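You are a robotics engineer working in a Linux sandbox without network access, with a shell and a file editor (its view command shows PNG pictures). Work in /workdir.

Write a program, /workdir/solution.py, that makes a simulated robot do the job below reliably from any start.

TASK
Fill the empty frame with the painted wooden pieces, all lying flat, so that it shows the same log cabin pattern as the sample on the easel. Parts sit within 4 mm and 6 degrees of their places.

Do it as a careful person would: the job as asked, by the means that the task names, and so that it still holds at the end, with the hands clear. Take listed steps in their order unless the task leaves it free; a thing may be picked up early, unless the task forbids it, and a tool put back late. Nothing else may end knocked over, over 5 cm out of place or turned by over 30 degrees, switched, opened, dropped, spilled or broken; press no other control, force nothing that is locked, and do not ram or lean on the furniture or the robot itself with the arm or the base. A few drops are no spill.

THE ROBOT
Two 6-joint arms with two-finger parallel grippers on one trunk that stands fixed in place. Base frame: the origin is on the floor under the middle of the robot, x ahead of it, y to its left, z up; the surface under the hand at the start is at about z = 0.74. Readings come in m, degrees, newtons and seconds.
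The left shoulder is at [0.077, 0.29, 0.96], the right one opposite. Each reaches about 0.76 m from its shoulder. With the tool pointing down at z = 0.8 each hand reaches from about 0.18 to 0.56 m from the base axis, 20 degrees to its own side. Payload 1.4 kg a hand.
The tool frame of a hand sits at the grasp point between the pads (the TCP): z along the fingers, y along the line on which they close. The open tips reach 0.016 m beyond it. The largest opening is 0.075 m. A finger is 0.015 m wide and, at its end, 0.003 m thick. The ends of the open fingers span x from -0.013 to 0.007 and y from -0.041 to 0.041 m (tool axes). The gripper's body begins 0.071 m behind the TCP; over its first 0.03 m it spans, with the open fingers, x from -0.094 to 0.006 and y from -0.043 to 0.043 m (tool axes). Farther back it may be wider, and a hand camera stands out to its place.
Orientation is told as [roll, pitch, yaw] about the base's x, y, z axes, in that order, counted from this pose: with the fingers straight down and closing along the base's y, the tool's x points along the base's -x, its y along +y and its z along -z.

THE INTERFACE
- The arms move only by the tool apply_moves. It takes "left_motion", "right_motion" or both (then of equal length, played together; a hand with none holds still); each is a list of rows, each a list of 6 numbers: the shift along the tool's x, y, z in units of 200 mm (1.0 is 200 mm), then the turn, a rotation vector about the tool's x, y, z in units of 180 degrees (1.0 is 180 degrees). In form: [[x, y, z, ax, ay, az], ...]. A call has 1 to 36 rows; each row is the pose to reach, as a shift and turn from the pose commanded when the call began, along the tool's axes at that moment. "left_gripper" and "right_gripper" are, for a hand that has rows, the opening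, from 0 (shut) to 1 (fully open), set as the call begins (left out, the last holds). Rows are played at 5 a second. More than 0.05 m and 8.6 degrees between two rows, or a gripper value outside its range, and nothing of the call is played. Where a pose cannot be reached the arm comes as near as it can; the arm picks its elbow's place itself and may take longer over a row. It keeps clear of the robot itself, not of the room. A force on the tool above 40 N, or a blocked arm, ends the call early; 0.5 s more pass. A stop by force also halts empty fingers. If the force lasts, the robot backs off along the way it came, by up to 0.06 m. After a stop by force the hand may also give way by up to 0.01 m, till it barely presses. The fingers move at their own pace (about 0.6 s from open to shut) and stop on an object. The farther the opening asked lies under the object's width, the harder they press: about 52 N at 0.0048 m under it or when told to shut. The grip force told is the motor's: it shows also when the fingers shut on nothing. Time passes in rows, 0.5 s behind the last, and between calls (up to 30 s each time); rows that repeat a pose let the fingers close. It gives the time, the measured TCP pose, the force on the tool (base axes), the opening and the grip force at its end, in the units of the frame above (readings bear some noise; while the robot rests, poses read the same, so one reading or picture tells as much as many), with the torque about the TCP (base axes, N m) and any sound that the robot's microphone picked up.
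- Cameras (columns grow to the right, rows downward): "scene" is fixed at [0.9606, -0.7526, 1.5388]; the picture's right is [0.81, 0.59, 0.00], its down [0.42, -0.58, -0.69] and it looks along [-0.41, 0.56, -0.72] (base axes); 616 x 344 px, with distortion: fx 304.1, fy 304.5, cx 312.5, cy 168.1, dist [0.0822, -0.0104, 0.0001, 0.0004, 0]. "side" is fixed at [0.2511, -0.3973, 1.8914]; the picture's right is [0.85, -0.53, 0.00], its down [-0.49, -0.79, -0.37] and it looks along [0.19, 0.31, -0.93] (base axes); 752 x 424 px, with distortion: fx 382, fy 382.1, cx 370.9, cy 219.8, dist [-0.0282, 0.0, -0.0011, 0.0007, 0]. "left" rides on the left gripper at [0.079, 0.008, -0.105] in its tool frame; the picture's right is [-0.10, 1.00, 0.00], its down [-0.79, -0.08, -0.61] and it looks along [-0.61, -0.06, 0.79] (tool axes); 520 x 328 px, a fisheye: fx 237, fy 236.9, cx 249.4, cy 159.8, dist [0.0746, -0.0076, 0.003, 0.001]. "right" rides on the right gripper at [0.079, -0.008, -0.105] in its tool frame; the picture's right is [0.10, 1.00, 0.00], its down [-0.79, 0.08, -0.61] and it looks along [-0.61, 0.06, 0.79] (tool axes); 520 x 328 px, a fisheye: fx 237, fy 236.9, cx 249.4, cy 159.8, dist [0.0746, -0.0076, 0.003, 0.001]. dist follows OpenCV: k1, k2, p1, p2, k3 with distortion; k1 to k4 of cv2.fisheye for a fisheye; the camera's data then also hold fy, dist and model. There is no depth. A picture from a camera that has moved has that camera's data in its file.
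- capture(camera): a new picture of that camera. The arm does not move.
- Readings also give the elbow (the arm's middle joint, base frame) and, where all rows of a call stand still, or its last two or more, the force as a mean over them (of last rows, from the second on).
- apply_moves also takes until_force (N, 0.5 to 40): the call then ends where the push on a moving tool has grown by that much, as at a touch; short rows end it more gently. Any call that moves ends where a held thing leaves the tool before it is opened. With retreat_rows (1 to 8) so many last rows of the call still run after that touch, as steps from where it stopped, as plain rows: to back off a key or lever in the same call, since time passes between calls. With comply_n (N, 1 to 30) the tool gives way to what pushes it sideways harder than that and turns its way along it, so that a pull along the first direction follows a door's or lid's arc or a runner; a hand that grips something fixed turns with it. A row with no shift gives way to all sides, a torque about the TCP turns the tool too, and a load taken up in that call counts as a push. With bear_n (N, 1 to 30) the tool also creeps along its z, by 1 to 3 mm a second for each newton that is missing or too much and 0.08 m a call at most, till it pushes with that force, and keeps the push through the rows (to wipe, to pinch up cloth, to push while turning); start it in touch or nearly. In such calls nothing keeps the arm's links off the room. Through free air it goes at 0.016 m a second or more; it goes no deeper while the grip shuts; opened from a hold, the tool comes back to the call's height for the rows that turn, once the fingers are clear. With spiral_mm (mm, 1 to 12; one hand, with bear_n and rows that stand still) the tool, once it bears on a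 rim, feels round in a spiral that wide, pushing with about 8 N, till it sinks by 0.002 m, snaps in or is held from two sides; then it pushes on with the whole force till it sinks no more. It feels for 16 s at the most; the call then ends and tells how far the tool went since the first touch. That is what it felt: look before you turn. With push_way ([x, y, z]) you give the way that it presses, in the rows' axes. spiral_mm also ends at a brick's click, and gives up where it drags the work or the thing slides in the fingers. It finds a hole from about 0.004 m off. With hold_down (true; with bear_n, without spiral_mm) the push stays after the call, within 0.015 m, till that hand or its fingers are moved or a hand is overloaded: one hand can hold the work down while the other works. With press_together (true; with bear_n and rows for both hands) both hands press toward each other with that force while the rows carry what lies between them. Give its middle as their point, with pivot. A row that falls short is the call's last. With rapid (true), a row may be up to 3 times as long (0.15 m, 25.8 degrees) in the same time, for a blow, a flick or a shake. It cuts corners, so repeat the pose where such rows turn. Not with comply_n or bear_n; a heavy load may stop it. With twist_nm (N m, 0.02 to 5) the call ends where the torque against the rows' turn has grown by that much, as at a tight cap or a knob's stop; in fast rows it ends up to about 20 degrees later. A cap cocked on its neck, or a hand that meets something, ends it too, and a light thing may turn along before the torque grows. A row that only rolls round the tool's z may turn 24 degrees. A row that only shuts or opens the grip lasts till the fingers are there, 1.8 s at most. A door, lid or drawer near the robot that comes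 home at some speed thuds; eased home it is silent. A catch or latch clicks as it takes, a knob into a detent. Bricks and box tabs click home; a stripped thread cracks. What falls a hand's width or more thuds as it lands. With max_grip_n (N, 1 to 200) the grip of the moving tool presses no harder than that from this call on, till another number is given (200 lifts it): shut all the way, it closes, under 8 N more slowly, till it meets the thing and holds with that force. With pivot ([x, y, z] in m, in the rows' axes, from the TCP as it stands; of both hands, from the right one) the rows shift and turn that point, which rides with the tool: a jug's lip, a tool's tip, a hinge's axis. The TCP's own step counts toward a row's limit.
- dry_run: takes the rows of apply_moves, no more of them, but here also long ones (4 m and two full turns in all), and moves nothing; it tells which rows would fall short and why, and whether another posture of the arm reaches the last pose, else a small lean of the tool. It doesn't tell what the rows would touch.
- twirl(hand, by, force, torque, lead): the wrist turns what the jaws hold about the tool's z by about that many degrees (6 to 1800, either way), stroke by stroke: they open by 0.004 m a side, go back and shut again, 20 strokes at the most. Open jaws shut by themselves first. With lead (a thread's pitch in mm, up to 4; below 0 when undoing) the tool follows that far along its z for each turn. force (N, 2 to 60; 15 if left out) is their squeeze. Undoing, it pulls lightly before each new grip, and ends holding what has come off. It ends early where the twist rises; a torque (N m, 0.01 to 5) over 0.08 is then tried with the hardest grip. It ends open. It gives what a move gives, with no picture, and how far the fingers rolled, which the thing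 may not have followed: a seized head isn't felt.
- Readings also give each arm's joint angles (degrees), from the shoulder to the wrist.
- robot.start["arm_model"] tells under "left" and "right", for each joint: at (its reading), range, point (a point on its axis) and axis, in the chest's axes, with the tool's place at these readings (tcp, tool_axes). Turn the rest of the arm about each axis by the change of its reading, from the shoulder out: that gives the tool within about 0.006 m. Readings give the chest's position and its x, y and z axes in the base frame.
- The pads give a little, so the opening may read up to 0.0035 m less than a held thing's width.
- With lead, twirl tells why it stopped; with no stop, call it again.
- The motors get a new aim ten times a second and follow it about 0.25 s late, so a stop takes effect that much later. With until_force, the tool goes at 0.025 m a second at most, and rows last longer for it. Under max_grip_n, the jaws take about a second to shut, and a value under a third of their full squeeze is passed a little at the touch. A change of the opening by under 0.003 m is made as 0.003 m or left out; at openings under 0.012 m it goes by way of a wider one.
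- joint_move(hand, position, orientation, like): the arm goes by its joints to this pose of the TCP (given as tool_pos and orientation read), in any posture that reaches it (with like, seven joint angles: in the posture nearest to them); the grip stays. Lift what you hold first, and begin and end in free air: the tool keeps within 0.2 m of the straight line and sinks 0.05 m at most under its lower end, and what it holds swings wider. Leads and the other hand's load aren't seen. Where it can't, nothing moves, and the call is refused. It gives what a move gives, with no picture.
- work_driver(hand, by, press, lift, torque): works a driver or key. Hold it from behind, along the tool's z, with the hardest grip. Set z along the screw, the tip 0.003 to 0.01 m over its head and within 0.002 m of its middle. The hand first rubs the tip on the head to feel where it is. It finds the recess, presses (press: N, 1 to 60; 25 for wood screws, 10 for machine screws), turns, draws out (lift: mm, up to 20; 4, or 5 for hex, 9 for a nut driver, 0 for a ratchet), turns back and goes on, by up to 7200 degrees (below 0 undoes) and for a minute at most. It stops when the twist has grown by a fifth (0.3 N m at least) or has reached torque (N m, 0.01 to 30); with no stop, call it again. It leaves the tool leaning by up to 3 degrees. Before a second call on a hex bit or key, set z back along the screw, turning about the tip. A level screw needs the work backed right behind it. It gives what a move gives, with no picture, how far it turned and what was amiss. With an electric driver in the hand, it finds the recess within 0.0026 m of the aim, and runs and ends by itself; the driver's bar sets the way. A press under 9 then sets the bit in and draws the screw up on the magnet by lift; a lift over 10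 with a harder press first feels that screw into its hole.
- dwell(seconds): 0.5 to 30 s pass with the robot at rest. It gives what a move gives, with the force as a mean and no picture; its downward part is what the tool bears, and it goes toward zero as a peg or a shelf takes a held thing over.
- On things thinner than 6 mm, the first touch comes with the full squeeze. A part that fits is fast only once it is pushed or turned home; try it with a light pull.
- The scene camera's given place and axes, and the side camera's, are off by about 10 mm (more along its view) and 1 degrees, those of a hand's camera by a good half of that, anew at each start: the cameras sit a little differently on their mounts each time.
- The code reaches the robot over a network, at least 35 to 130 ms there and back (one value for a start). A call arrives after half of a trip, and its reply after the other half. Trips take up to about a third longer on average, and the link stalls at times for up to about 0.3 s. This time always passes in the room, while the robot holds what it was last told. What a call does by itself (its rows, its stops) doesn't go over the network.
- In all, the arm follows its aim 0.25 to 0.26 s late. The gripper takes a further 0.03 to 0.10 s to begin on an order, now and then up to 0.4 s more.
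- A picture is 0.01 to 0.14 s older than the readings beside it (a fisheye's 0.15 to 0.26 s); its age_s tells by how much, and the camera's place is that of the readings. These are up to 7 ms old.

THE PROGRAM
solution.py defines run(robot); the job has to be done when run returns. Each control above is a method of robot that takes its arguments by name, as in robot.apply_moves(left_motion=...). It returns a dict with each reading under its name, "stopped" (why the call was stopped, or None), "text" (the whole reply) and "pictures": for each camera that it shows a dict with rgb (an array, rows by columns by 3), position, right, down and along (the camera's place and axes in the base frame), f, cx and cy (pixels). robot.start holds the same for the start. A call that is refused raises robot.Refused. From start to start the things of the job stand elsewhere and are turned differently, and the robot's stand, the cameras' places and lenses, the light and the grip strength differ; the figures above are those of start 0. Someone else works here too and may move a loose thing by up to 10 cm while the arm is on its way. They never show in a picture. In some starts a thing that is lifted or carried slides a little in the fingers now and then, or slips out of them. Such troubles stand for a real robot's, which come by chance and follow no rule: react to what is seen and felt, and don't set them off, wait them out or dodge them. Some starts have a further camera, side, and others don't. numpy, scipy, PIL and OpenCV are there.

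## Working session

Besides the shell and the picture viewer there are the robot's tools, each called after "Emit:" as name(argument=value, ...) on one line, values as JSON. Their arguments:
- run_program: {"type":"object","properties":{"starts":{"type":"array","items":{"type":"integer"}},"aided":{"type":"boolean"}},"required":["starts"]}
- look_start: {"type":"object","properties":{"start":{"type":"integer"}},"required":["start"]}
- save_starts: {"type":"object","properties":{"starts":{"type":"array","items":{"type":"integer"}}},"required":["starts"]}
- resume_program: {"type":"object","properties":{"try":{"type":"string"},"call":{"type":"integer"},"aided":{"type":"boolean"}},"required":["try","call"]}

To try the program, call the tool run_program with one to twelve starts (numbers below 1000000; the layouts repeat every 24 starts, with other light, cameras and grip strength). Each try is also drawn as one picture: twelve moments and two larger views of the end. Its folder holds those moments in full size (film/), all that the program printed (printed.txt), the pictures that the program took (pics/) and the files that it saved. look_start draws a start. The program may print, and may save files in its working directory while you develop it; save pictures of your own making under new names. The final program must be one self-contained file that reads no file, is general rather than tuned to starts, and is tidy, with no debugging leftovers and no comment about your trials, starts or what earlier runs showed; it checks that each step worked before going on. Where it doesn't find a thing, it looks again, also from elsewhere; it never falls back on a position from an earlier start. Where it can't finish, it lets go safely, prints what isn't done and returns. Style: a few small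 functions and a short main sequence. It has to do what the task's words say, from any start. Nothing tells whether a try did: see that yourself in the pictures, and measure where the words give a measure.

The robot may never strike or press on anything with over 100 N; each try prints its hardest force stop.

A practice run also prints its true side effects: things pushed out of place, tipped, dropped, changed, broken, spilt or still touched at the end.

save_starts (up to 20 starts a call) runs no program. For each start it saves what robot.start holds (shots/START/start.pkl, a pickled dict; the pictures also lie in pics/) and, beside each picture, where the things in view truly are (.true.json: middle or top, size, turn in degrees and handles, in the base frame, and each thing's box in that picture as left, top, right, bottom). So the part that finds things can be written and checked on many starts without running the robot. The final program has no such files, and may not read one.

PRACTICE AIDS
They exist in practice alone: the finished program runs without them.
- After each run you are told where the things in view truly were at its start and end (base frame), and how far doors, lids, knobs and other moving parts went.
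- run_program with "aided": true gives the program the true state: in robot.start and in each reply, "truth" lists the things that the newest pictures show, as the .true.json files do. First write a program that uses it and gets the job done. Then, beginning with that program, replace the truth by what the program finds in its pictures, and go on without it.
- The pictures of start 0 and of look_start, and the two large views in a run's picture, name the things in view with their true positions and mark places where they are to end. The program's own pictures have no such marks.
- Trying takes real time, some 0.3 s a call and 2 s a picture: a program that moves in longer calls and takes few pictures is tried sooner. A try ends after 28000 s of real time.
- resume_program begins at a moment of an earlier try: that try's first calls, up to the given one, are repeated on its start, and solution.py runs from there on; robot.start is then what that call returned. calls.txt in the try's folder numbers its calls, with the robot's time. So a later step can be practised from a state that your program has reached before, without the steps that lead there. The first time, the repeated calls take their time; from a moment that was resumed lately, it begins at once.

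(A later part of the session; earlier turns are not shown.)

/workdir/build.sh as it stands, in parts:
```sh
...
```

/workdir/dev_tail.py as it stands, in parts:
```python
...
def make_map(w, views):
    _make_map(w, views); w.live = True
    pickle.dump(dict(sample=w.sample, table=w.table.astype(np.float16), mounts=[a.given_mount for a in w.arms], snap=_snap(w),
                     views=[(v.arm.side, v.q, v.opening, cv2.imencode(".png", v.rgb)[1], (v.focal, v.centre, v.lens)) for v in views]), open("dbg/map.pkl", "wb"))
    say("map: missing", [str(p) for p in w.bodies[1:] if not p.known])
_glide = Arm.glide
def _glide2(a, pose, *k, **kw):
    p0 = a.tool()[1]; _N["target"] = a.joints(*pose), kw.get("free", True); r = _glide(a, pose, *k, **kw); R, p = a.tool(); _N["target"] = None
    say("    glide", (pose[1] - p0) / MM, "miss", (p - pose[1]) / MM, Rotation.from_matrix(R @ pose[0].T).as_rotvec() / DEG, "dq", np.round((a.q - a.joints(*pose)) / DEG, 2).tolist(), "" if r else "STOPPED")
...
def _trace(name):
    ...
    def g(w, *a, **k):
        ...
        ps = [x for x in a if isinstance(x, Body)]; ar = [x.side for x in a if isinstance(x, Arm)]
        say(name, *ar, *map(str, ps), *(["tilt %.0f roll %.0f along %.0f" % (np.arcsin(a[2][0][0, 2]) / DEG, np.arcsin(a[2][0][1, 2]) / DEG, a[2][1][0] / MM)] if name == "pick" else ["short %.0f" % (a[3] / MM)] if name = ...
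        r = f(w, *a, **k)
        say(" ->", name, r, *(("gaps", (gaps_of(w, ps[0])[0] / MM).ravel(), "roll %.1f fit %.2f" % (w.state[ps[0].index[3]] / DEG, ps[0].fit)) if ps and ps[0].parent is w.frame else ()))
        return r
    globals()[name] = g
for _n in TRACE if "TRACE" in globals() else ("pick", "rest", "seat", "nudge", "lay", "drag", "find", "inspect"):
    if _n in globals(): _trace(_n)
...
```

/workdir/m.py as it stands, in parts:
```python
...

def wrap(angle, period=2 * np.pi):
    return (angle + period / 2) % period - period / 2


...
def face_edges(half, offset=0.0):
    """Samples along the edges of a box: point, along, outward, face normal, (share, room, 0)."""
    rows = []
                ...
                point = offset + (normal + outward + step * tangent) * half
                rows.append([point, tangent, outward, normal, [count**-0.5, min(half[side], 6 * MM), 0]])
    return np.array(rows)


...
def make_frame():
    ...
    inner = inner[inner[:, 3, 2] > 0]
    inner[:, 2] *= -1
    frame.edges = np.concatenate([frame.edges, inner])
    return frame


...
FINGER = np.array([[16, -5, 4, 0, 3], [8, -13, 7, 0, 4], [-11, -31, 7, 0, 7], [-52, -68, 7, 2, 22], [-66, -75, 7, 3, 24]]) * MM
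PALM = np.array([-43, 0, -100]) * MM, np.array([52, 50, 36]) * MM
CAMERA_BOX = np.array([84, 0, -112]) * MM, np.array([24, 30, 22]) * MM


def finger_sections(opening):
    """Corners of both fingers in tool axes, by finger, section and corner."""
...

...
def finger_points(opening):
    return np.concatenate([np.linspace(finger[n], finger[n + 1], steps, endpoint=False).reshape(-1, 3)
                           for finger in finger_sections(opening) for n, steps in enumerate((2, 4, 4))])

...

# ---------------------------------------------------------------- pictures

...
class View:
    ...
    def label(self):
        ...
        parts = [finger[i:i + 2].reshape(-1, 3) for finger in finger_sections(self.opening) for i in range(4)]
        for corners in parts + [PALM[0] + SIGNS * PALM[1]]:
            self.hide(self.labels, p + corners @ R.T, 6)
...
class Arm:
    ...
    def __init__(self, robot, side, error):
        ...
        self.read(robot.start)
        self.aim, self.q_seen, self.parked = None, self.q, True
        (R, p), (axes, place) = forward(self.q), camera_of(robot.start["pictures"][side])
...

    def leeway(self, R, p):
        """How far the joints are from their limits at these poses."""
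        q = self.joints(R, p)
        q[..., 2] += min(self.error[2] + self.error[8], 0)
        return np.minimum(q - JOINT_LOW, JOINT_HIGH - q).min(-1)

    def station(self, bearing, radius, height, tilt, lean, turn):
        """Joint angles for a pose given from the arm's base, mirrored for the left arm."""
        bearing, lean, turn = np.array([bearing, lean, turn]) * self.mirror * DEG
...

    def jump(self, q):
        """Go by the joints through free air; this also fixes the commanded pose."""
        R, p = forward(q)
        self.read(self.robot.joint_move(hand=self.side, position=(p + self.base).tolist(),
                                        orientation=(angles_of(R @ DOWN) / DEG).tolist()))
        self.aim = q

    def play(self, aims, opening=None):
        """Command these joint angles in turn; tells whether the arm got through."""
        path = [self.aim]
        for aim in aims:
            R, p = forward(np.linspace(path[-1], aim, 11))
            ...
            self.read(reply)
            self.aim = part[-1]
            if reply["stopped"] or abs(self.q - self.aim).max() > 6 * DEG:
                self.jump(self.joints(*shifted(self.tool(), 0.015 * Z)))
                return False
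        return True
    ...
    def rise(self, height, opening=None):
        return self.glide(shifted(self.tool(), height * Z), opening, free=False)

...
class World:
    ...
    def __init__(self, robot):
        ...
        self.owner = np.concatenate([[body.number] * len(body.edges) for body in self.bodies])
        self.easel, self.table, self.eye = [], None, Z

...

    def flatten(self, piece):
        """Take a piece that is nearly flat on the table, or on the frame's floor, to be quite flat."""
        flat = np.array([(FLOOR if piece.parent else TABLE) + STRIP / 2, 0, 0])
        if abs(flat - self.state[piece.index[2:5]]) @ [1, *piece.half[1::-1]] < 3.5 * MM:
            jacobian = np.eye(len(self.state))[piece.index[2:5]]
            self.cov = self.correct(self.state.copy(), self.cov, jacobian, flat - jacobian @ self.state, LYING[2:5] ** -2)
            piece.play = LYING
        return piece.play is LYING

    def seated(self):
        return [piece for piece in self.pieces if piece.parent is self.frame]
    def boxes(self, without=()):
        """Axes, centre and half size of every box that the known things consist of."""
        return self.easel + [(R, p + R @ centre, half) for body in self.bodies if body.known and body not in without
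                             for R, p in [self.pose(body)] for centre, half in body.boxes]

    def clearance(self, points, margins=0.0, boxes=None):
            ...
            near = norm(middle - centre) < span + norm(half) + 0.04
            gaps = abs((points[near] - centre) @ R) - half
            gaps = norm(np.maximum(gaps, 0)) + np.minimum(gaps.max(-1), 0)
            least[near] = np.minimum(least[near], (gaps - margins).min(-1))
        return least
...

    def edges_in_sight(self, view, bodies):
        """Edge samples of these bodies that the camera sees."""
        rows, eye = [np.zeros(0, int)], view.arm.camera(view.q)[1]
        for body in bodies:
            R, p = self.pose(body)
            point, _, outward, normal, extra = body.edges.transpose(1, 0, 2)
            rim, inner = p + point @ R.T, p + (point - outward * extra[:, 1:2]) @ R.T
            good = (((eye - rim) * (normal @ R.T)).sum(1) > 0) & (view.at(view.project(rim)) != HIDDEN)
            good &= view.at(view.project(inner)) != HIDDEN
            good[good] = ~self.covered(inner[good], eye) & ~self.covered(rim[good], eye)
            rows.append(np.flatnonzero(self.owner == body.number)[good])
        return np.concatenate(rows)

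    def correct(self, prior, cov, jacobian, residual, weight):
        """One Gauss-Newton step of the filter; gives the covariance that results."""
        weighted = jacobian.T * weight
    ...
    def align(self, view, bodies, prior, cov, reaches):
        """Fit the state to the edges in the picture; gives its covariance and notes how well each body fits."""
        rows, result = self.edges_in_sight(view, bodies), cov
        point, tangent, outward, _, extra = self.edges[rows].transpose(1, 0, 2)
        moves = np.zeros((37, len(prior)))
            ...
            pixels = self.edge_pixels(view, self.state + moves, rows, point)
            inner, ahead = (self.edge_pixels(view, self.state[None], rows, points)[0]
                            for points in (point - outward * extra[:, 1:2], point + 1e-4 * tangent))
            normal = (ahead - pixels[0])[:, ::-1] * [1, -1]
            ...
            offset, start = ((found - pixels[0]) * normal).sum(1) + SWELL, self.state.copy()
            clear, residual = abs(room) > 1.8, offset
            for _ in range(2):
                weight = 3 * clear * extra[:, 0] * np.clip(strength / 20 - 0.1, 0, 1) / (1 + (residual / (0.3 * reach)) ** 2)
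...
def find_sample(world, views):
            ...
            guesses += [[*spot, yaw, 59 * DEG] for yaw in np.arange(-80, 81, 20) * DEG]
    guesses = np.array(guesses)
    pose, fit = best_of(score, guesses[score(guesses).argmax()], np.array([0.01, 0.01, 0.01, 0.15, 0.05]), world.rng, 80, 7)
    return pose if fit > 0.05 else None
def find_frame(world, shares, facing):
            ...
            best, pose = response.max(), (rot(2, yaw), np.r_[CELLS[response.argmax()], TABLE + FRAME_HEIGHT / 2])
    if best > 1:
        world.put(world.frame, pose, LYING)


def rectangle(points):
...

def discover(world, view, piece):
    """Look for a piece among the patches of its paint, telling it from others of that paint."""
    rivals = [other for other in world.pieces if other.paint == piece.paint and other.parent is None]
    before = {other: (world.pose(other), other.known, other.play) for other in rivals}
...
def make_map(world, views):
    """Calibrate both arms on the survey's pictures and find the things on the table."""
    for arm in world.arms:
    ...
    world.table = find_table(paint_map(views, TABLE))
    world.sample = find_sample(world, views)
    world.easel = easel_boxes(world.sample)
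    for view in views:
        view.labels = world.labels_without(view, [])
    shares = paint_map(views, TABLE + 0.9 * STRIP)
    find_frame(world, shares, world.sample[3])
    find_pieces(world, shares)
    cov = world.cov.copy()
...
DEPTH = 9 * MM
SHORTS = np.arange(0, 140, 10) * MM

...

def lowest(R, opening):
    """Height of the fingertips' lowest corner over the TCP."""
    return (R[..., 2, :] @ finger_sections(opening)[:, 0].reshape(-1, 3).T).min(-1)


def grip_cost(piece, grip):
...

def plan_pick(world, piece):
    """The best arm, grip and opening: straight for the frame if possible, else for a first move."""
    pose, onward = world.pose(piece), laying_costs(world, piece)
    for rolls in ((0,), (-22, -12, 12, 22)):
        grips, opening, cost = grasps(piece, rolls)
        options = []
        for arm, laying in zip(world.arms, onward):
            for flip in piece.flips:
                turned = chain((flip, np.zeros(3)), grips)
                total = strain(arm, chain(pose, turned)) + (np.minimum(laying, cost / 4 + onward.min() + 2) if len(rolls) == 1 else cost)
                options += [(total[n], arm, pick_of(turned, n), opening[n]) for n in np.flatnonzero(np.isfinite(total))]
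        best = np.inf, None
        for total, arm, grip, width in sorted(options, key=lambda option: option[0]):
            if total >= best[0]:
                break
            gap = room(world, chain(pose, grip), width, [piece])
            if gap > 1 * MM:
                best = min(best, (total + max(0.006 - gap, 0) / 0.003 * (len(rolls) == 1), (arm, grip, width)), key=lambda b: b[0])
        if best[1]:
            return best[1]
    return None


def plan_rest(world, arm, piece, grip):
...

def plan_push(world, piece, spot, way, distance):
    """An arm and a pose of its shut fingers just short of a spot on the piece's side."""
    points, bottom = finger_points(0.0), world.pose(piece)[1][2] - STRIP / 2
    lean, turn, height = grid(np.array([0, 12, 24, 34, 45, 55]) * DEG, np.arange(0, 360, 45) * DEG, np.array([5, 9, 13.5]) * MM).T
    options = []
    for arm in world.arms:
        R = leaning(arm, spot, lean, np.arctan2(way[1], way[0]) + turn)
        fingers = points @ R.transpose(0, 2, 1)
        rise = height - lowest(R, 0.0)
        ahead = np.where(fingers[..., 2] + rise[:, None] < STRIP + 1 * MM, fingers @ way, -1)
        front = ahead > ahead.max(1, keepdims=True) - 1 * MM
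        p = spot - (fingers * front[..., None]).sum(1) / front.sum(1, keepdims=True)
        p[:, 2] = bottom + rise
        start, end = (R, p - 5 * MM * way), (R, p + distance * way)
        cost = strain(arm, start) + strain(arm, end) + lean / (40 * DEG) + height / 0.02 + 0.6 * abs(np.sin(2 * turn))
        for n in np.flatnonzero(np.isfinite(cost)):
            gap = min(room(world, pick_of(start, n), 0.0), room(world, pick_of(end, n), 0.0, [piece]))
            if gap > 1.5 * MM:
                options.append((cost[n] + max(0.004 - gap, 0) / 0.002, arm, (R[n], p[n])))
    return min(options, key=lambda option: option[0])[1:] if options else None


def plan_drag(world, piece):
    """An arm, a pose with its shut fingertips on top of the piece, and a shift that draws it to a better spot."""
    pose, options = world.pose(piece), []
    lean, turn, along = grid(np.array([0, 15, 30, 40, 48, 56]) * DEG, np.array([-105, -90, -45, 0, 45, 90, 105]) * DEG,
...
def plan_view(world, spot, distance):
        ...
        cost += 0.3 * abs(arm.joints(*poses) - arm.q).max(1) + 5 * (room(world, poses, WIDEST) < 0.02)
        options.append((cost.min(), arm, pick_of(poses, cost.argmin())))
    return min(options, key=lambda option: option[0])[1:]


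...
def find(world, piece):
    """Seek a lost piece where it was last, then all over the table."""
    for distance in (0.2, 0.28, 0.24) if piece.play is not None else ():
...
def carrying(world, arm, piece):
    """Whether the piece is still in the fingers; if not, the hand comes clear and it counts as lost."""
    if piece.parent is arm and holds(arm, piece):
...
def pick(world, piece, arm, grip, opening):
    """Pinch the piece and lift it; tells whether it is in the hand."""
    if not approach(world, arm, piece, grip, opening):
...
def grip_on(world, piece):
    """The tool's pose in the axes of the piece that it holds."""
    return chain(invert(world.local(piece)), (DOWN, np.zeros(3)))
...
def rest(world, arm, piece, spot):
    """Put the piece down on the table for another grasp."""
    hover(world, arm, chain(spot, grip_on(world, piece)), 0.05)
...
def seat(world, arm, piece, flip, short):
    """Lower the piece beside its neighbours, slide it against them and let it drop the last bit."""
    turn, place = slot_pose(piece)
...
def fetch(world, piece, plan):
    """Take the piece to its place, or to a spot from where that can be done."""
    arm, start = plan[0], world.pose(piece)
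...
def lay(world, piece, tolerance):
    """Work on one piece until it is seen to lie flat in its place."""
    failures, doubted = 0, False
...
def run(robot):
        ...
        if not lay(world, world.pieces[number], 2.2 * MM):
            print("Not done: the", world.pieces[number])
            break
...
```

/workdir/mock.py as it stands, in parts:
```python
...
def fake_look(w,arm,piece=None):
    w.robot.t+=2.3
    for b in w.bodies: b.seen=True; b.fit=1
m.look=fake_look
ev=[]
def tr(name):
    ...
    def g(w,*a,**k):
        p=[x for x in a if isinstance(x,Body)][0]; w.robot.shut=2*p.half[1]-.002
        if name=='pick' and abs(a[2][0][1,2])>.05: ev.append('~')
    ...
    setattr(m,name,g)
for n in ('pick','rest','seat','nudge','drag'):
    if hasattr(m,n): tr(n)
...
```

```bash
cd /workdir && cp -r src src_bak_ctx5 && python - <<'E'
from ed import *
# ---- things
sub('b','''PALM = np.array([-43, 0, -100]) * MM, np.array([52, 50, 36]) * MM
CAMERA_BOX = np.array([84, 0, -112]) * MM, np.array([24, 30, 22]) * MM
''','''PALM = np.array([-43, 0, -103]) * MM, np.array([52, 45, 33]) * MM
CAMERA_BOX = np.array([88, 0, -122]) * MM, np.array([12, 22, 13]) * MM
STAND = np.array([0.03, 0, 0.815]), np.array([0.13, 0.42, 0.035])
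''')
sub('b','(share, room, 0).','(share, room, depth).')
sub('b','min(half[side], 6 * MM), 0]','min(half[side], 6 * MM), 2 * half[face]]')
sub('b','''    inner[:, 2] *= -1
''','''    inner[:, 2] *= -1
    inner[:, 4, 2] -= FRAME_FLOOR
''')
sub('b','enumerate((2, 4, 4))','enumerate((3, 6, 5))')
sub('a','''def wrap(angle''','''def box_distance(points, half):
    """Distance of points from a box about the origin; negative inside it."""
    gaps = abs(points) - half
    return norm(np.maximum(gaps, 0)) + np.minimum(gaps.max(-1), 0)


def carried(poses, points):
    """Points given in the axes of a pose, for each of the poses."""
    return poses[1][..., None, :] + points @ np.swapaxes(poses[0], -1, -2)


def pick_of(poses, index):
    return poses[0][index], poses[1][index]


def wrap(angle''')
fn('g','carried',''); fn('g','pick_of','')
sub('c','PALM[0] + SIGNS * PALM[1]]','PALM[0] + SIGNS * (PALM[1] + 4 * MM)]')
# ---- arm
fn('d','leeway','''
    def leeway(self, R, p):
        """How far the joints are from their limits at these poses, and from bringing the hand too near the stand."""
        q = self.joints(R, p)
        palm = carried(shifted(forward(q), self.base - STAND[0]), PALM[0] + SIGNS * PALM[1])
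        q[..., 2] += min(self.error[2] + self.error[8], 0)
        return np.minimum(np.minimum(q - JOINT_LOW, JOINT_HIGH - q).min(-1), (box_distance(palm, STAND[1]).min(-1) - 0.027) / 0.1)
''')
fn('d','jump','''
    def jump(self, q):
        """Go by the joints through free air; this also fixes the commanded pose."""
        R, p = forward(q)
        try:
            self.read(self.robot.joint_move(hand=self.side, position=(p + self.base).tolist(),
                                            orientation=(angles_of(R @ DOWN) / DEG).tolist()))
            self.aim = q
        except self.robot.Refused:
            print("The", self.side, "arm found no way to a pose and stays where it is.")
''')
sub('d','''            self.aim = part[-1]
            if reply["stopped"] or abs(self.q - self.aim).max() > 6 * DEG:
                self.jump(self.joints(*shifted(self.tool(), 0.015 * Z)))
''','''            self.aim = self.q if reply["stopped"] else part[-1]
            if reply["stopped"] or abs(self.q - self.aim).max() > 6 * DEG:
                self.jump(np.clip(self.joints(*shifted(self.tool(), 0.015 * Z)), JOINT_LOW, JOINT_HIGH))
''')
sub('d','self.aim, self.q_seen, self.parked = None, self.q, True','self.aim, self.q_seen, self.parked = self.q, self.q, True')
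fn('d','glide','''
    def glide(self, pose, opening=None, speed=0.08, free=False):
        """Move straight to a true pose, leading each joint by its friction, which is learnt from moves in free air."""
        R, p = self.tool()
        turn = Rotation.from_matrix(R.T @ pose[0]).as_rotvec()
        count = 3 + int(5 * max(norm(pose[1] - p) / speed, norm(turn) / (20 * DEG)))
        share = np.sin(np.linspace(0, np.pi / 2, count + 1))[:, None]
        q = self.joints(R @ Rotation.from_rotvec(share * turn).as_matrix(), p + share * (pose[1] - p))
        way = np.tanh(np.diff(q, axis=0) / np.diff(share, axis=0) / (0.1 * DEG))
        aims = q[1:] + self.friction * way - self.sag
        done = self.play([*aims, aims[-1]], opening)
        if done and free:
            miss = np.clip(self.q - q[-1], -0.4 * DEG, 0.4 * DEG) * (abs(q[-1] - q[0]) > 0.5 * DEG)
            self.friction -= 0.08 * miss * way[-1]
            self.sag += 0.08 * miss
        return done

    def reach(self, pose, opening=None):
        """Glide to a pose, again if it is missed by much; tells whether the tool got there."""
        for attempt, within in enumerate(np.array([2.8, 3.3, 5]) * MM):
            if not self.glide(pose, opening, free=attempt == 0):
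                break
            if norm(pose[1] - self.tool()[1]) < within:
                return True
        return False
''')
sub('d','opening, free=False)','opening)')
# ---- world
sub('e','''        return self.easel + [(R, p + R @ centre, half) for body in self.bodies if body.known and body not in without
                             for R, p in [self.pose(body)] for centre, half in body.boxes]''','''        loose = [(R, p + R @ centre, half) for body in self.bodies if body.known and body not in without
                 for R, p in [self.pose(body)] for centre, half in body.boxes]
        return [(np.eye(3), *STAND)] + self.easel + loose''')
sub('e','''            gaps = abs((points[near] - centre) @ R) - half
            gaps = norm(np.maximum(gaps, 0)) + np.minimum(gaps.max(-1), 0)
            least[near] = np.minimum(least[near], (gaps - margins).min(-1))''','''            gaps = box_distance((points[near] - centre) @ R, half) - margins
            least[near] = np.minimum(least[near], gaps.min(-1))''')
fn('e','edges_in_sight','''
    def edges_in_sight(self, view, bodies):
        """Edge samples of these bodies that the camera sees, and whether it sees the face beyond them, too."""
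        rows, creased, eye = [np.zeros(0, int)], [np.zeros(0, bool)], view.arm.camera(view.q)[1]
        for body in bodies:
            R, p = self.pose(body)
            point, _, outward, normal, extra = body.edges.transpose(1, 0, 2)
            rim, inner, below = (p + (point - step) @ R.T for step in (0, outward * extra[:, 1:2], 0.6 * normal * extra[:, 2:]))
            good = (((eye - rim) * (normal @ R.T)).sum(1) > 0) & (view.at(view.project(rim)) != HIDDEN)
            good &= view.at(view.project(inner)) != HIDDEN
            good[good] = ~self.covered(inner[good], eye) & ~self.covered(rim[good], eye)
            rows.append(np.flatnonzero(self.owner == body.number)[good])
            creased.append(~self.covered(below[good], eye))
        return np.concatenate(rows), np.concatenate(creased)
''')
sub('e','''        rows, result = self.edges_in_sight(view, bodies), cov
        point, tangent, outward, _, extra = self.edges[rows].transpose(1, 0, 2)''','''        (rows, creased), result = self.edges_in_sight(view, bodies), cov
        point, tangent, outward, facing, extra = self.edges[rows].transpose(1, 0, 2)''')
sub('e','''            inner, ahead = (self.edge_pixels(view, self.state[None], rows, points)[0]
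                            for points in (point - outward * extra[:, 1:2], point + 1e-4 * tangent))''','''            inner, below, ahead = (self.edge_pixels(view, self.state[None], rows, point - step)[0]
                                   for step in (outward * extra[:, 1:2], facing * extra[:, 2:], -1e-4 * tangent))''')
sub('e','''            clear, residual = abs(room) > 1.8, offset
''','''            # Where only a sliver of the next face shows, the edge found may be that face's far one.
            sliver = ((below - pixels[0]) * normal).sum(1) * creased
            offset -= sliver * ((0 < sliver) & (sliver < 7) & (offset > sliver / 2))
            clear, residual = abs(room) > 1.8, offset
''')
E
cat > t10.py <<'E'
# re-fit recorded first looks after release: tilt estimates before / after the sliver rule
from dv import *
import glob,re
res=[]
for run in sorted(glob.glob('runs/017_*')):
    run=run[5:]
    for l in open(f'runs/{run}/log.txt'):
        mm=re.match(r'\[c\d+ l(\d+)\]  -> (seat|nudge) .*gaps',l)
        if not mm: continue
        n=int(mm[1]); w,v=get(run,n,'before'); w2,_=get(run,n)
        ps=[p for p in w.seated() if np.allclose(p.play,LOOSE)]
        if not ps: continue
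        p=ps[-1]; old=-gaps_of(w2,w2.pieces[p.number-1])[0][:,2]/MM
        if p.number-1 in (14,16): continue
        w.absorb(v); new=-gaps_of(w,p)[0][:,2]/MM
        res.append((abs(old).max(),abs(new).max()))
        if max(res[-1])>3.5: print(run,n,p,old.round(1),new.round(1),'%.2f'%p.fit)
res=np.array(res); print(len(res),np.percentile(res,[50,75,90,97],axis=0).round(1).T)
E
./build.sh; python t10.py
```

```text
017_start0 22 cream piece of 144 mm [0.4 1.2] [ 0.3 -7.3] 0.73
017_start0 58 yellow piece of 72 mm [-1.6  5.3] [-1.7 -1.1] 0.87
017_start0 130 pink piece of 126 mm [ 4.7 -0. ] [ 4.1 -0.2] 0.77
017_start21 20 cream piece of 144 mm [ 0.2 12.8] [ 4.3 10.1] 0.64
017_start21 27 cream piece of 144 mm [3.6 4.3] [4.7 0.9] 0.90
017_start21 37 purple piece of 144 mm [5.6 1.4] [5.1 1.4] 0.73
017_start21 44 pink piece of 108 mm [-1.8  4.3] [0.3 0. ] 0.79
017_start21 119 blue piece of 90 mm [-0.9  3.8] [ 1.9 -3.2] 0.90
017_start3 15 cream piece of 144 mm [4.  2.1] [3.9 2.1] 0.72
017_start5 162 pink piece of 126 mm [-3.9 -0. ] [-3.9 -0. ] 0.79
69 [[1.4 2.3 3.9 5.3]
 [1.3 2.2 3.6 5.1]]
```

```bash
cd /workdir && python - <<'E'
from ed import *
fn('e','flatten','''
    def flatten(self, piece):
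        """Take a piece that is nearly flat on the table, or on the frame's floor, to be quite flat."""
        off = self.state[piece.index[2:5]] - [(FLOOR if piece.parent else TABLE) + STRIP / 2, 0, 0]
        if off[0] + abs(off[1:]) @ piece.half[1::-1] < 4 * MM:
            jacobian = np.eye(len(self.state))[piece.index[2:5]]
            self.cov = self.correct(self.state.copy(), self.cov, jacobian, -off, LYING[2:5] ** -2)
            piece.play = LYING
        return piece.play is LYING
''')
# ---- survey
sub('f','''    if best > 1:
        world.put(world.frame, pose, LYING)
''','''    if best > 1:
        world.put(world.frame, pose, LYING)
    return best > 1
''')
sub('f','''    guesses = np.array(guesses)
''','''    if not guesses:
        return None
    guesses = np.array(guesses)
''')
sub('f','''    world.sample = find_sample(world, views)
''','''    world.sample = find_sample(world, views)
    if world.sample is None:
        return False
''')
sub('f','''    find_frame(world, shares, world.sample[3])
''','''    if not find_frame(world, shares, world.sample[3]):
        return False
''')
sub('f','''                discover(world, view, piece)
''','''                discover(world, view, piece)
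    return True
''')
sub('f','find the things on the table."""','find the things; tells whether sample and frame were found."""')
sub('e','self.easel, self.table, self.eye = [], None, Z','self.easel, self.sample, self.table, self.eye = [], None, None, Z')
# ---- planning
fn('g','grasps','''
def grasps(piece, deep=False):
    """Ways to pinch a piece, by its upper half or deep and leaning: the tool's poses in its axes, the openings and the costs."""
    length, width = piece.half[:2]
    if deep:
        choices = np.linspace(-1, 1, 7) * (length - 7 * MM), np.arange(-20, 51, 10) * DEG, np.array([-22, -12, 0, 12, 22]) * DEG
    else:
        choices = np.arange(9 * MM - length, length - 8 * MM, 9 * MM), np.arange(-20, 31, 10) * DEG, [0]
    along, tilt, roll = grid(*choices).T
    R, opening = rot(0, roll) @ rot(1, -tilt) @ DOWN, (2 * width + 10 * MM) / np.cos(roll)
    tips = 3 * MM - STRIP / 2 if deep else STRIP / 2 - DEPTH
    p = np.c_[along - 0.012 * R[:, 0, 2], -0.016 * R[:, 1, 2], tips - lowest(R, opening)]
    cost = grip_cost(piece, (R, p)) + abs(roll) / (5 * DEG)
    return (R, p), opening, np.where(opening * abs(np.sin(roll)) < 11.5 * MM, cost, np.inf)
''')
fn('g','lowest','''
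def lowest(R, opening):
    """Height of the fingertips' lowest corner over the TCP."""
    return (R[..., 2, :] @ finger_sections(0.0)[:, 0].reshape(-1, 3).T).min(-1) - abs(R[..., 2, 1]) * opening / 2
''')
fn('g','plan_pick','''
def plan_pick(world, piece):
    """The best arm, grip and opening: straight for the frame if possible, else for a first move."""
    pose, onward = world.pose(piece), laying_costs(world, piece)
    for deep in (False, True):
        grips, opening, cost = grasps(piece, deep)
        options = []
        for arm, laying in zip(world.arms, onward):
            for flip in piece.flips:
                turned = chain((flip, np.zeros(3)), grips)
                total = strain(arm, chain(pose, turned)) + (cost if deep else np.minimum(laying, cost / 4 + onward.min() + 2))
                options += [(total[n], arm, pick_of(turned, n), opening[n]) for n in np.flatnonzero(np.isfinite(total))]
        least, best = np.inf, None
        for total, arm, grip, width in sorted(options, key=lambda option: option[0]):
            if total < least:
                gap = room(world, chain(pose, grip), width, [piece])
                total += max(0.006 - gap, 0) / 0.003
                if gap > 1 * MM and total < least:
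                    least, best = total, (arm, grip, width)
        if best:
            return best
    return None
''')
fn('g','plan_push','''
def plan_push(world, piece, spot, way, distance):
    """An arm, a pose of its shut fingers (in the piece's axes) just short of a spot on the piece's side, and their stroke."""
    points, bottom = finger_points(0.0), world.pose(piece)[1][2] - STRIP / 2
    lean, turn, height = grid(np.array([0, 12, 24, 34, 44, 52, 60]) * DEG, np.arange(0, 360, 45) * DEG, np.array([5, 9, 13.5]) * MM).T
    options = []
    for arm in world.arms:
        R = leaning(arm, spot, lean, np.arctan2(way[1], way[0]) + turn)
        fingers = points @ R.transpose(0, 2, 1)
        rise = height - lowest(R, 0.0)
        ahead = np.where(fingers[..., 2] + rise[:, None] < STRIP + 1 * MM, fingers @ way, -1)
        front = ahead > ahead.max(1, keepdims=True) - 1 * MM
        p = spot - (fingers * front[..., None]).sum(1) / front.sum(1, keepdims=True)
        p[:, 2] = bottom + rise
        start, end = (R, p - STANDOFF * way), (R, p + distance * way)
        cost = strain(arm, start) + strain(arm, end) + lean / (40 * DEG) + height / 0.02 + 0.6 * abs(np.sin(2 * turn))
        for n in np.flatnonzero(np.isfinite(cost)):
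            gap = min(room(world, pick_of(start, n), 0.0), room(world, pick_of(end, n), 0.0, [piece]))
            if gap > 1.5 * MM:
                options.append((cost[n] + max(0.004 - gap, 0) / 0.002, arm, pick_of(start, n)))
    if not options:
        return None
    _, arm, start = min(options, key=lambda option: option[0])
    return arm, chain(invert(world.pose(piece)), start), (STANDOFF + distance) * way
''')
fn('g','plan_drag','''
def shoves(piece):
    """Pushes on a piece's sides, in its axes: spot, way, distance and the pose that friction lets the piece end in."""
    length, width = piece.half[:2]
    sides = [(along * (length - 7 * MM) * X + side * width * Y, -side * Y) for along, side in grid(np.linspace(-1, 1, 5), [-1, 1])]
    sides += [(side * length * X, -side * X) for side in (-1, 1)]
    spot, way = np.array([(spot, rot(2, skew) @ way) for spot, way in sides for skew in (-0.4, 0, 0.4)]).transpose(1, 0, 2)
    turn, stages = np.zeros(len(spot)), []
    for distance in np.arange(1, 7) * 0.01:
        lever = apply(rot(2, turn), spot)
        turn = turn + 0.01 * np.cross(lever, way)[:, 2] / (norm(lever) ** 2 + (0.8 * length) ** 2)
        stages.append((spot, way, np.full(len(spot), distance), turn))
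    spot, way, distance, turn = (np.concatenate(column) for column in zip(*stages[1::2]))
    return spot, way, distance, (rot(2, turn), spot + distance[:, None] * way - apply(rot(2, turn), spot))


def plan_shove(world, piece):
    """A push that brings a piece that cannot be pinched nearer, or into the open, and its outcome."""
    pose, (spot, way, distance, outcome) = world.pose(piece), shoves(piece)
    ends, (grips, _, grip_costs) = chain(pose, outcome), grasps(piece, deep=True)
    pinch = [(strain(arm, chain(pick_of(ends, np.s_[:, None]), (flip, np.zeros(3)), grips)) + grip_costs).min(1)
             for arm in world.arms for flip in piece.flips]
    away = np.min([norm((ends[1] - arm.base)[:, :2]) for arm in world.arms], axis=0)
    rims = carried(ends, outline(piece) + 4 * MM * Z)
    fixed = world.boxes([other for other in world.pieces if other.parent is None])
    cost = np.minimum(np.min(pinch, axis=0), 10) / 2 + np.maximum(away - 0.5, 0) / 0.015 + 10 * (outcome[0][:, 0, 0] < 0.8)
    cost += np.maximum(0.015 - world.clearance(rims, boxes=world.boxes([piece])), 0) / 0.004
    cost += 20 * (world.clearance(rims, boxes=fixed) < 0) + 20 * (table_margin(world, rims).min(1) < 0.01)
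    for n in np.argsort(cost)[:60]:
        plan = plan_push(world, piece, carried(pose, spot)[n], pose[0] @ way[n], distance[n])
        if plan:
            return *plan, pick_of(outcome, n)
    return None


def gaps_of(world, piece):
    """How far each end of a piece is from its place, and the piece's axes, both in the frame's axes."""
    (R, p), (turn, place) = chain(invert(world.pose(world.frame)), world.pose(piece)), slot_pose(piece)
    R = max((R @ flip for flip in piece.flips), key=lambda R: R[:, 0] @ turn[:, 0])
    return place - p + np.outer([-1, 1], (turn - R)[:, 0]) * piece.half[0], R


def plan_nudge(world, piece, extra):
    """A push that brings a piece in the frame toward its place, or down from what it rests on, and its outcome."""
    gaps, R = gaps_of(world, piece)
    along, across = piece.slot[1], 1 - piece.slot[1]
    downhill = R[:2, 2] * slot_half(piece)
    needs = np.maximum(gaps[:, :2], 0) if piece.play is LYING else gaps[:, :2] + downhill * (abs(downhill) > 1.5 * MM)
    lengthwise, sign = needs[:, along].mean(), np.sign(max(needs[:, across], key=abs))
    sideways = np.maximum(sign * needs[:, across], 0)
    if sideways.max() > min(abs(lengthwise), 3 * MM + 0.1 * abs(lengthwise)):
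        share = 0.6 * np.clip(np.diff(sideways)[0] / (0.25 * sideways.sum() + 2 * MM), -1, 1)
        axis, need = across, np.interp(share, [-1, 1], sideways)
        offset = share * piece.half[0] * R[:, 0] - sign * piece.half[1] * R[:, 1] * np.sign(R[across, 1])
    else:
        axis, need, sign = along, abs(lengthwise), 1 if lengthwise >= 0 else -1
        offset = -sign * piece.half[0] * R[:, 0]
    turn, pose = world.pose(world.frame)[0], world.pose(piece)
    way, distance = sign * turn[:, axis], min(need + extra, 0.04)
    plan = plan_push(world, piece, pose[1] + turn @ offset, way, distance)
    return plan and (*plan, (np.eye(3), min(need, distance) * way @ pose[0]))
''')
sub('g','''        options.append((cost.min(), arm, pick_of(poses, cost.argmin())))
    return min(options, key=lambda option: option[0])[1:]''','''        options.append((cost.min(), arm, pick_of(poses, cost.argmin())))
    cost, *best = min(options, key=lambda option: option[0])
    return best if np.isfinite(cost) else None''')
sub('g','''SHORTS =''','''STANDOFF = 5 * MM
SHORTS =''')
E
cat > src/h_act.py <<'E'
# ---------------------------------------------------------------- looking and moving about

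def held_by(world, arm):
    return next((piece for piece in world.pieces if piece.parent is arm), None)


def snapshot(world, arm):
    time.sleep(0.3)
    return View(world.robot.capture(camera=arm.side)["pictures"][arm.side], arm)


def look(world, arm, piece=None):
    """Take in a picture; a piece that is wanted but not where it should show is sought in all of it."""
    view = snapshot(world, arm)
    if held_by(world, arm):
        world.stir(held_by(world, arm), 0.3 * HELD)
    world.absorb(view)
    if piece is not None and piece.shown > 4 and not piece.seen:
        world.lose(piece)
    if piece is not None and not piece.known:
        discover(world, view, piece)
    return view


def swing(world, arm, goal):
    """Go through free air to these joint angles, by a detour if something is in the way; an empty hand opens."""
    options, held = [], held_by(world, arm)
    for rise, pull in ((0, 0), (0.04, 0.03), (0.08, 0.1), (0.14, 0.18)):
        stops = [arm.q, goal]
        for q in (arm.q, goal) if rise else ():
            R, p = arm.tool(q)
            outward = (p - arm.base) * [1, 1, 0]
            stops.insert(-1, arm.joints(R, p + rise * Z - min(pull, norm(outward) - 0.25) * outward / norm(outward)))
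        path = np.concatenate([np.linspace(first, second, 14) for first, second in zip(stops, stops[1:])])
        gaps = room(world, arm.tool(path), WIDEST, held=held)
        options.append((min(gaps.min() - min(gaps[0], gaps[-1], 0.02), -3 * MM), -rise, stops))
    return arm.play([*max(options, key=lambda option: option[:2])[2][1:], goal], None if held else WIDEST)


def park(world, arm):
    if not arm.parked:
        swing(world, arm, arm.station(*PARKED))
    arm.parked = True


def travel(world, arm, goal):
    """Bring one arm to these joint angles, with the other standing aside; tells whether it got there."""
    park(world, world.arms[arm is world.arms[0]])
    if arm.parked:
        arm.jump(arm.station(*PARKED))
    arm.parked = False
    return swing(world, arm, goal)


def hover(world, arm, pose):
    """Go above a pose, high enough for the camera to look down on what lies there."""
    height = max(0.055, TABLE + 0.13 - chain(pose, arm.given_mount)[1][2])
    return travel(world, arm, arm.joints(*shifted(pose, height * Z)))


def inspect(world, spot, distance, piece=None):
    """Look at a spot from a new side; gives the picture, if there was a way to."""
    plan = plan_view(world, spot, distance)
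    if plan and travel(world, plan[0], plan[0].joints(*plan[1])):
        return look(world, plan[0], piece)
    return None


def find(world, piece):
    """Seek a lost piece where it was last, then all over the table."""
    for distance in (0.2, 0.28, 0.24) if piece.play is not None else ():
        if not piece.known:
            inspect(world, np.r_[world.pose(piece)[1][:2], TABLE], distance, piece)
    for arm in world.arms:
        for station in STATIONS:
            if not piece.known and travel(world, arm, arm.station(*station)):
                look(world, arm, piece)
    return piece.known


def find_frame_again(world):
    """Seek the frame round its last place until a picture bears it out."""
    views = []
    for distance in (0.24, 0.32, 0.3, 0.34, 0.28, 0.32):
        view = inspect(world, world.pose(world.frame)[1], distance)
        if view and world.frame.seen and world.frame.fit > 0.6:
            return True
        if view:
            view.labels = world.labels_without(view, [])
            views.append(view)
        if len(views) > 1:
            find_frame(world, paint_map(views, TABLE + FRAME_HEIGHT), world.state[world.frame.index[5]])
    return False


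def survey(robot):
    """Look over the table with both hands, from other sides again if the sample or the frame is not found."""
    for aside in (0, 12, -12):
        world, views = World(robot), []
        for arm in world.arms:
            arm.jump(arm.station(*PARKED))
        for arm in world.arms:
            for bearing, *station in STATIONS:
                arm.jump(arm.station(bearing + aside, *station))
                views.append(snapshot(world, arm))
            arm.jump(arm.station(*PARKED))
        if make_map(world, views):
            return world
    return None


# ---------------------------------------------------------------- handling the pieces

def holds(arm, piece):
    return abs(arm.opening - 2 * piece.half[1]) < 8 * MM


def carrying(world, arm, piece):
    """Whether the piece is still in the fingers; if not, the hand comes clear and it counts as lost."""
    if piece.parent is arm and holds(arm, piece):
        return True
    world.lose(piece)
    arm.rise(0.03, WIDEST)
    return False


def approach(world, arm, piece, pose, opening):
    """Come down to a pose that is given in the piece's axes; tells whether the piece stayed and the hand got there."""
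    planned = world.pose(piece)
    if not hover(world, arm, chain(planned, pose)):
        return False
    for height in (0.018, 0.0):
        world.stir(piece, 0.4 * piece.play)
        view = look(world, arm, piece)
        if height and piece.known and piece.parent is None:
            discover(world, view, piece)
        moved = norm(carried(world.pose(piece), SIGNS * piece.half) - carried(planned, SIGNS * piece.half)).max()
        if not piece.known or moved > 0.012:
            arm.rise(0.005 if height else 0.04)
            return False
        goal = shifted(chain(world.pose(piece), pose), height * Z)
        if not (arm.glide(goal, opening, free=True) if height else arm.reach(goal, opening)):
            arm.rise(0.045)
            return False
    return True


def pick(world, piece, arm, grip, opening):
    """Pinch the piece and lift it; tells whether it is in the hand."""
    if not approach(world, arm, piece, grip, opening):
        return False
    arm.grip(0.0)
    if holds(arm, piece):
        R, p = chain(invert(world.origin(arm)), world.pose(piece))
        roll, pitch, yaw = angles_of(R)
        lean = [0, pitch] if abs(wrap(yaw, np.pi)) < 1 else [roll, 0]
        squared = euler(np.r_[lean, yaw - wrap(yaw, np.pi / 2)]), p * [1, 0, 1]
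        world.put(piece, chain(world.origin(arm), squared), HELD, arm)
        if arm.rise(0.05):
            look(world, arm)
    return carrying(world, arm, piece)


def grip_on(world, piece):
    """The tool's pose in the axes of the piece that it holds."""
    return chain(invert(world.local(piece)), (DOWN, np.zeros(3)))


def review(world, arm, piece, expected, parent):
    """Come clear of a piece that was just moved, and see where it has got to."""
    world.put(piece, expected, LOOSE, parent)
    arm.rise(0.03, WIDEST)
    look(world, arm, piece)
    if not piece.seen:
        inspect(world, expected[1], 0.2, piece)
    if piece.parent is None:
        world.flatten(piece)


def let_go(world, arm, piece, landing, parent=None):
    arm.grip(2 * piece.half[1] + 9 * MM)
    arm.rise(0.018)
    review(world, arm, piece, landing, parent)


def rest(world, arm, piece, spot):
    """Put the piece down on the table for another grasp."""
    hover(world, arm, chain(spot, grip_on(world, piece)))
    if carrying(world, arm, piece):
        look(world, arm)
        pose = chain(spot, grip_on(world, piece))
        arm.glide(shifted(pose, max(2 * MM, TABLE + 2 * MM - pose[1][2] - lowest(pose[0], 0.03)) * Z))
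        let_go(world, arm, piece, spot)


def jostle(world):
    world.stir(world.frame, 0.5 * LYING * [1, 1, 0, 0, 0, 0.5])
    for piece in world.seated():
        world.stir(piece, 0.2 * LYING)


def sliding_height(world, piece, spot):
    """The least lift over a spot in the frame at which the fingers, and the piece short of the spot, clear what is there."""
    lifts = np.arange(2.5, 16.1, 0.5) * MM
    tools = chain(world.pose(world.frame), shifted(spot, lifts[:, None] * Z), grip_on(world, piece))
    fingers = [finger_points(2 * piece.half[1] + extra) for extra in (0, 9 * MM)]
    clear = world.clearance(carried(tools, np.concatenate(fingers)), boxes=world.boxes([piece])) > 1 * MM
    walled_in = (spot[1][:2] - slot_half(piece)).min() < 0.01 - FRAME_IN
    return max(lifts[clear].min(initial=lifts[-1]), 11 * MM * walled_in)


def seat(world, arm, piece, flip, short):
    """Lower the piece beside its neighbours, slide it against them and let it drop the last bit."""
    turn, place = slot_pose(piece)
    turn, place, first = turn @ flip, place - short * X, not world.seated()

    def tool_for(gaps, lift, pitch=5 * DEG * first):
        return chain(world.pose(world.frame), (rot(1, pitch) @ turn, place - np.r_[gaps, -lift]), grip_on(world, piece))

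    # The first piece dips its far end to feel the walls; one that nothing would stop stays a little short.
    slide = 9 * MM if first else sliding_height(world, piece, (turn, place))
    over_far_wall = place[0] + slot_half(piece)[0] > FRAME_IN - STRIP / 2 and slide > 5 * MM and not first
    apart = np.array([0 if short else 5, 5]) * MM
    against = np.array([0 if short else 4 if over_far_wall else -2.5, 2 if short > 0.03 else -2.5]) * MM
    arrived = hover(world, arm, tool_for(apart, 0.0))
    for lift, move in ((0.024, arm.glide), (slide, arm.reach)):
        if arrived and carrying(world, arm, piece):
            look(world, arm)
            arrived = world.frame.seen and move(tool_for(apart, lift))
    if piece.parent is arm and carrying(world, arm, piece):
        if not arrived:
            arm.rise(0.04)
            return
        arm.glide(tool_for(against, slide), speed=0.015)
        if first:
            arm.glide(tool_for(against, 3 * MM, 0.0), speed=0.015)
        jostle(world)
        let_go(world, arm, piece, chain(world.pose(world.frame), (turn, place - np.r_[np.maximum(against, 0), 0])), world.frame)


def fetch(world, piece, plan):
    """Take the piece to its place, or to a spot from where that can be done."""
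    arm, start = plan[0], world.pose(piece)
    if not pick(world, piece, *plan):
        return
    for _ in range(2):
        grip = grip_on(world, piece)
        cost, flip, short = (column[0] for column in placings(world, arm, piece, pick_of(grip, None)))
        depth = STRIP / 2 - grip[1][2] - lowest(grip[0], STRIP)
        sound = 4 * MM < depth < 12.5 * MM and abs(grip[0][2, 1]) < 0.1 and -grip[0][2, 2] > np.cos(34 * DEG)
        if not (piece.seen and sound and cost + grip_cost(piece, grip) < laying_costs(world, piece).min() + 2.6):
            break
        seat(world, arm, piece, flip, short)
        if piece.parent is not arm:
            return
        if not world.frame.seen:
            find_frame_again(world)
    rest(world, arm, piece, plan_rest(world, arm, piece, grip_on(world, piece)) or start)


def push(world, piece, plan):
    """Push a piece with the shut fingers."""
    arm, start, stroke, outcome = plan
    if approach(world, arm, piece, start, 0.0):
        arm.glide(shifted(chain(world.pose(piece), start), stroke), speed=0.025)
        arm.glide(shifted(arm.tool(), 0.02 * Z - 8 * MM * stroke / norm(stroke)))
        if piece.parent:
            jostle(world)
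        review(world, arm, piece, chain(world.pose(piece), outcome), piece.parent)


# ---------------------------------------------------------------- the job

def pushable(world, piece):
    """Whether a piece lies in the frame so that pushes can bring it home."""
    gaps, R = gaps_of(world, piece)
    return (gaps[:, :2].min() > -6 * MM and gaps[:, 1].max() < 0.025 and gaps[:, 2].min() > -0.013
            and R[piece.slot[1], 0] > np.cos(25 * DEG) and abs(slot_pose(piece)[1][0] - gaps[:, 0].mean()) < FRAME_IN)


def examine(world, piece):
    """Look at a piece in the frame from other sides until it is clear whether it lies flat."""
    for round_ in range(3):
        inspect(world, world.pose(piece)[1], 0.19, piece)
        if piece.parent is None or round_ != 1 and world.flatten(piece):
            return
        if round_ == 0:
            world.state[piece.index[2:5]] = FLOOR + STRIP / 2, 0, 0
            world.put(piece, world.pose(piece), LOOSE, world.frame)


def in_place(world, piece, tolerance):
    gaps = gaps_of(world, piece)[0][:, :2]
    return piece.parent is world.frame and piece.play is LYING and -3 * MM < gaps.min() and gaps.max() < tolerance


def lay(world, piece):
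    """Work on one piece until it is seen to lie flat in its place."""
    nudges = misses = 0
    for _ in range(30):
        if not find(world, piece):
            return False
        if pushable(world, piece):
            if piece.parent is None:
                world.put(piece, world.pose(piece), LOOSE, world.frame)
            if gaps_of(world, piece)[0].max() < 0.012:
                examine(world, piece)
            else:
                world.flatten(piece)
            if piece.parent is None:
                continue
            if piece.seen and in_place(world, piece, min(2.2 + 0.3 * nudges, 3.6) * MM):
                return True
            nudges += 1
            plan = nudges % 8 and pushable(world, piece) and plan_nudge(world, piece, (2 + 0.5 * (nudges % 8)) * MM)
            if plan:
                push(world, piece, plan)
                continue
        if piece.parent is world.frame:
            world.put(piece, world.pose(piece), LOOSE)
        plan = plan_pick(world, piece) if misses % 4 < 3 else None
        if plan:
            fetch(world, piece, plan)
        elif plan := plan_shove(world, piece):
            push(world, piece, plan)
        misses += piece.parent is None
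    return False


def audit(world):
    """Look over the filled frame afresh; gives the pieces that are not seen lying flat in their places."""
    sightings = dict.fromkeys(world.pieces, 0)
    for piece in world.seated():
        world.put(piece, world.pose(piece), 0.7 * LOOSE, world.frame)
    for corner in np.array([[1, 1, 0], [-1, -1, 0], [1, -1, 0], [-1, 1, 0]]):
        if inspect(world, carried(world.pose(world.frame), 0.025 * corner), 0.2):
            sightings = {piece: count + piece.seen for piece, count in sightings.items()}
    return [piece for piece in (world.pieces[number] for number in ORDER)
            if not (sightings[piece] and world.flatten(piece) and in_place(world, piece, 4 * MM))]


def run(robot):
    world = survey(robot)
    if world is None:
        print("Not done: the sample or the frame was not found.")
        return
    to_do = [world.pieces[number] for number in ORDER]
    for piece in to_do:
        find(world, piece)
    for _ in range(3):
        if to_do:
            all(lay(world, piece) for piece in to_do)
            to_do = audit(world)
    for arm in world.arms:
        park(world, arm)
    for piece in to_do:
        print("Not done: the", piece, "is not in its place.")
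E
python - <<'E'
s=open('/workdir/dev_tail.py').read()
s=s.replace('''    _make_map(w, views); w.live = True''','''    ok = _make_map(w, views); w.live = True''').replace('''if not p.known])
''','''if not p.known]); return ok
''')
s=s.replace('kw.get("free", True)','kw.get("free", False)').replace('"nudge", "lay", "drag", "find", "inspect")','"push", "lay", "find", "inspect", "examine", "audit", "find_frame_again")')
s=s.replace('''if name == "seat" else []))''','''if name == "seat" else [a[1][0].side, "in" if a[0].parent else "out", "lean %.0f" % (np.arccos(-a[1][1][0][2, 2]) / DEG), w.pose(w.frame)[0].T @ a[1][2] / MM] if name == "push" else []))''')
s=s.replace('''say(" ->", name, r, ''','''say(" ->", name, [str(x) for x in r] if name == "audit" else bool(r) if name == "inspect" else r, ''')
open('/workdir/dev_tail.py','w').write(s)
s=open('/workdir/mock.py').read()
s=s.replace("'nudge':'n','drag':'d'}[name]","'push':'n' if p.parent else 'd'}[name]").replace("'nudge','drag'):","'push'):").replace("m.lay(w,p,.002)","m.lay(w,p)")
s=s.replace("if name=='pick' and abs(a[2][0][1,2])>.05: ev.append('~')","if name=='pick' and (abs(a[2][0][1,2])>.05 or abs(a[2][0][0,2])>.55): ev.append('~%.0f/%.0f'%(np.arcsin(a[2][0][0,2])/DEG,np.arcsin(a[2][0][1,2])/DEG))\n        if name=='push' and not p.parent: ev.append('(%.0f)'%(np.arccos(-a[1][1][0][2,2])/DEG))")
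s=s.replace("b.seen=True; b.fit=1\n","b.seen=True; b.fit=1\n    return True\n")
open('/workdir/mock.py','w').write(s)
E
./build.sh; (python mock.py 0 1 2 3 4 5 6 7 8 9 10 11 > m1.txt 2>&1 &  python mock.py 12 13 14 15 16 17 18 19 20 21 22 23 > m2.txt 2>&1; wait); cat m1.txt m2.txt | cut -c1-330
```

```text
Traceback (most recent call last):
  File "/workdir/mock.py", line 61, in <module>
    p=w.pieces[n]; ev.clear(); ok=m.lay(w,p); e=''.join(ev)
                                  ~~~~~^^^^^
  File "/workdir/m.py", line 1515, in lay
    plan = nudges % 8 and pushable(world, piece) and plan_nudge(world, piece, (2 + 0.5 * (nudges % 8)) * MM)
                                                     ~~~~~~~~~~^^^^^^^^^^^^^^^^^^^^^^^^^^^^^^^^^^^^^^^^^^^^^
  File "/workdir/m.py", line 1182, in plan_nudge
    plan = plan_push(world, piece, pose[1] + turn @ offset, way, distance)
  File "/workdir/m.py", line 1112, in plan_push
    start, end = (R, p - STANDOFF * way), (R, p + distance * way)
                         ^^^^^^^^
NameError: name 'STANDOFF' is not defined
Traceback (most recent call last):
  File "/workdir/mock.py", line 61, in <module>
    p=w.pieces[n]; ev.clear(); ok=m.lay(w,p); e=''.join(ev)
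                                  ~~~~~^^^^^
  File "/workdir/m.py", line 1515, in lay
    plan = nudges % 8 and pushable(world, piece) and plan_nudge(world, piece, (2 + 0.5 * (nudges % 8)) * MM)
                                                     ~~~~~~~~~~^^^^^^^^^^^^^^^^^^^^^^^^^^^^^^^^^^^^^^^^^^^^^
  File "/workdir/m.py", line 1182, in plan_nudge
    plan = plan_push(world, piece, pose[1] + turn @ offset, way, distance)
  File "/workdir/m.py", line 1112, in plan_push
    start, end = (R, p - STANDOFF * way), (R, p + distance * way)
                         ^^^^^^^^
NameError: name 'STANDOFF' is not definedTraceback (most recent call last):
  File "<stdin>", line 174, in <module>
  File "/workdir/ed.py", line 3, in sub
    s=open(f).read(); assert s.count(a)==1,(f,a,s.count(a)); open(f,'w').write(s.replace(a,b))
                             ^^^^^^^^^^^^^
AssertionError: ('/workdir/src/g_plan.py', 'SHORTS =', 2)
```

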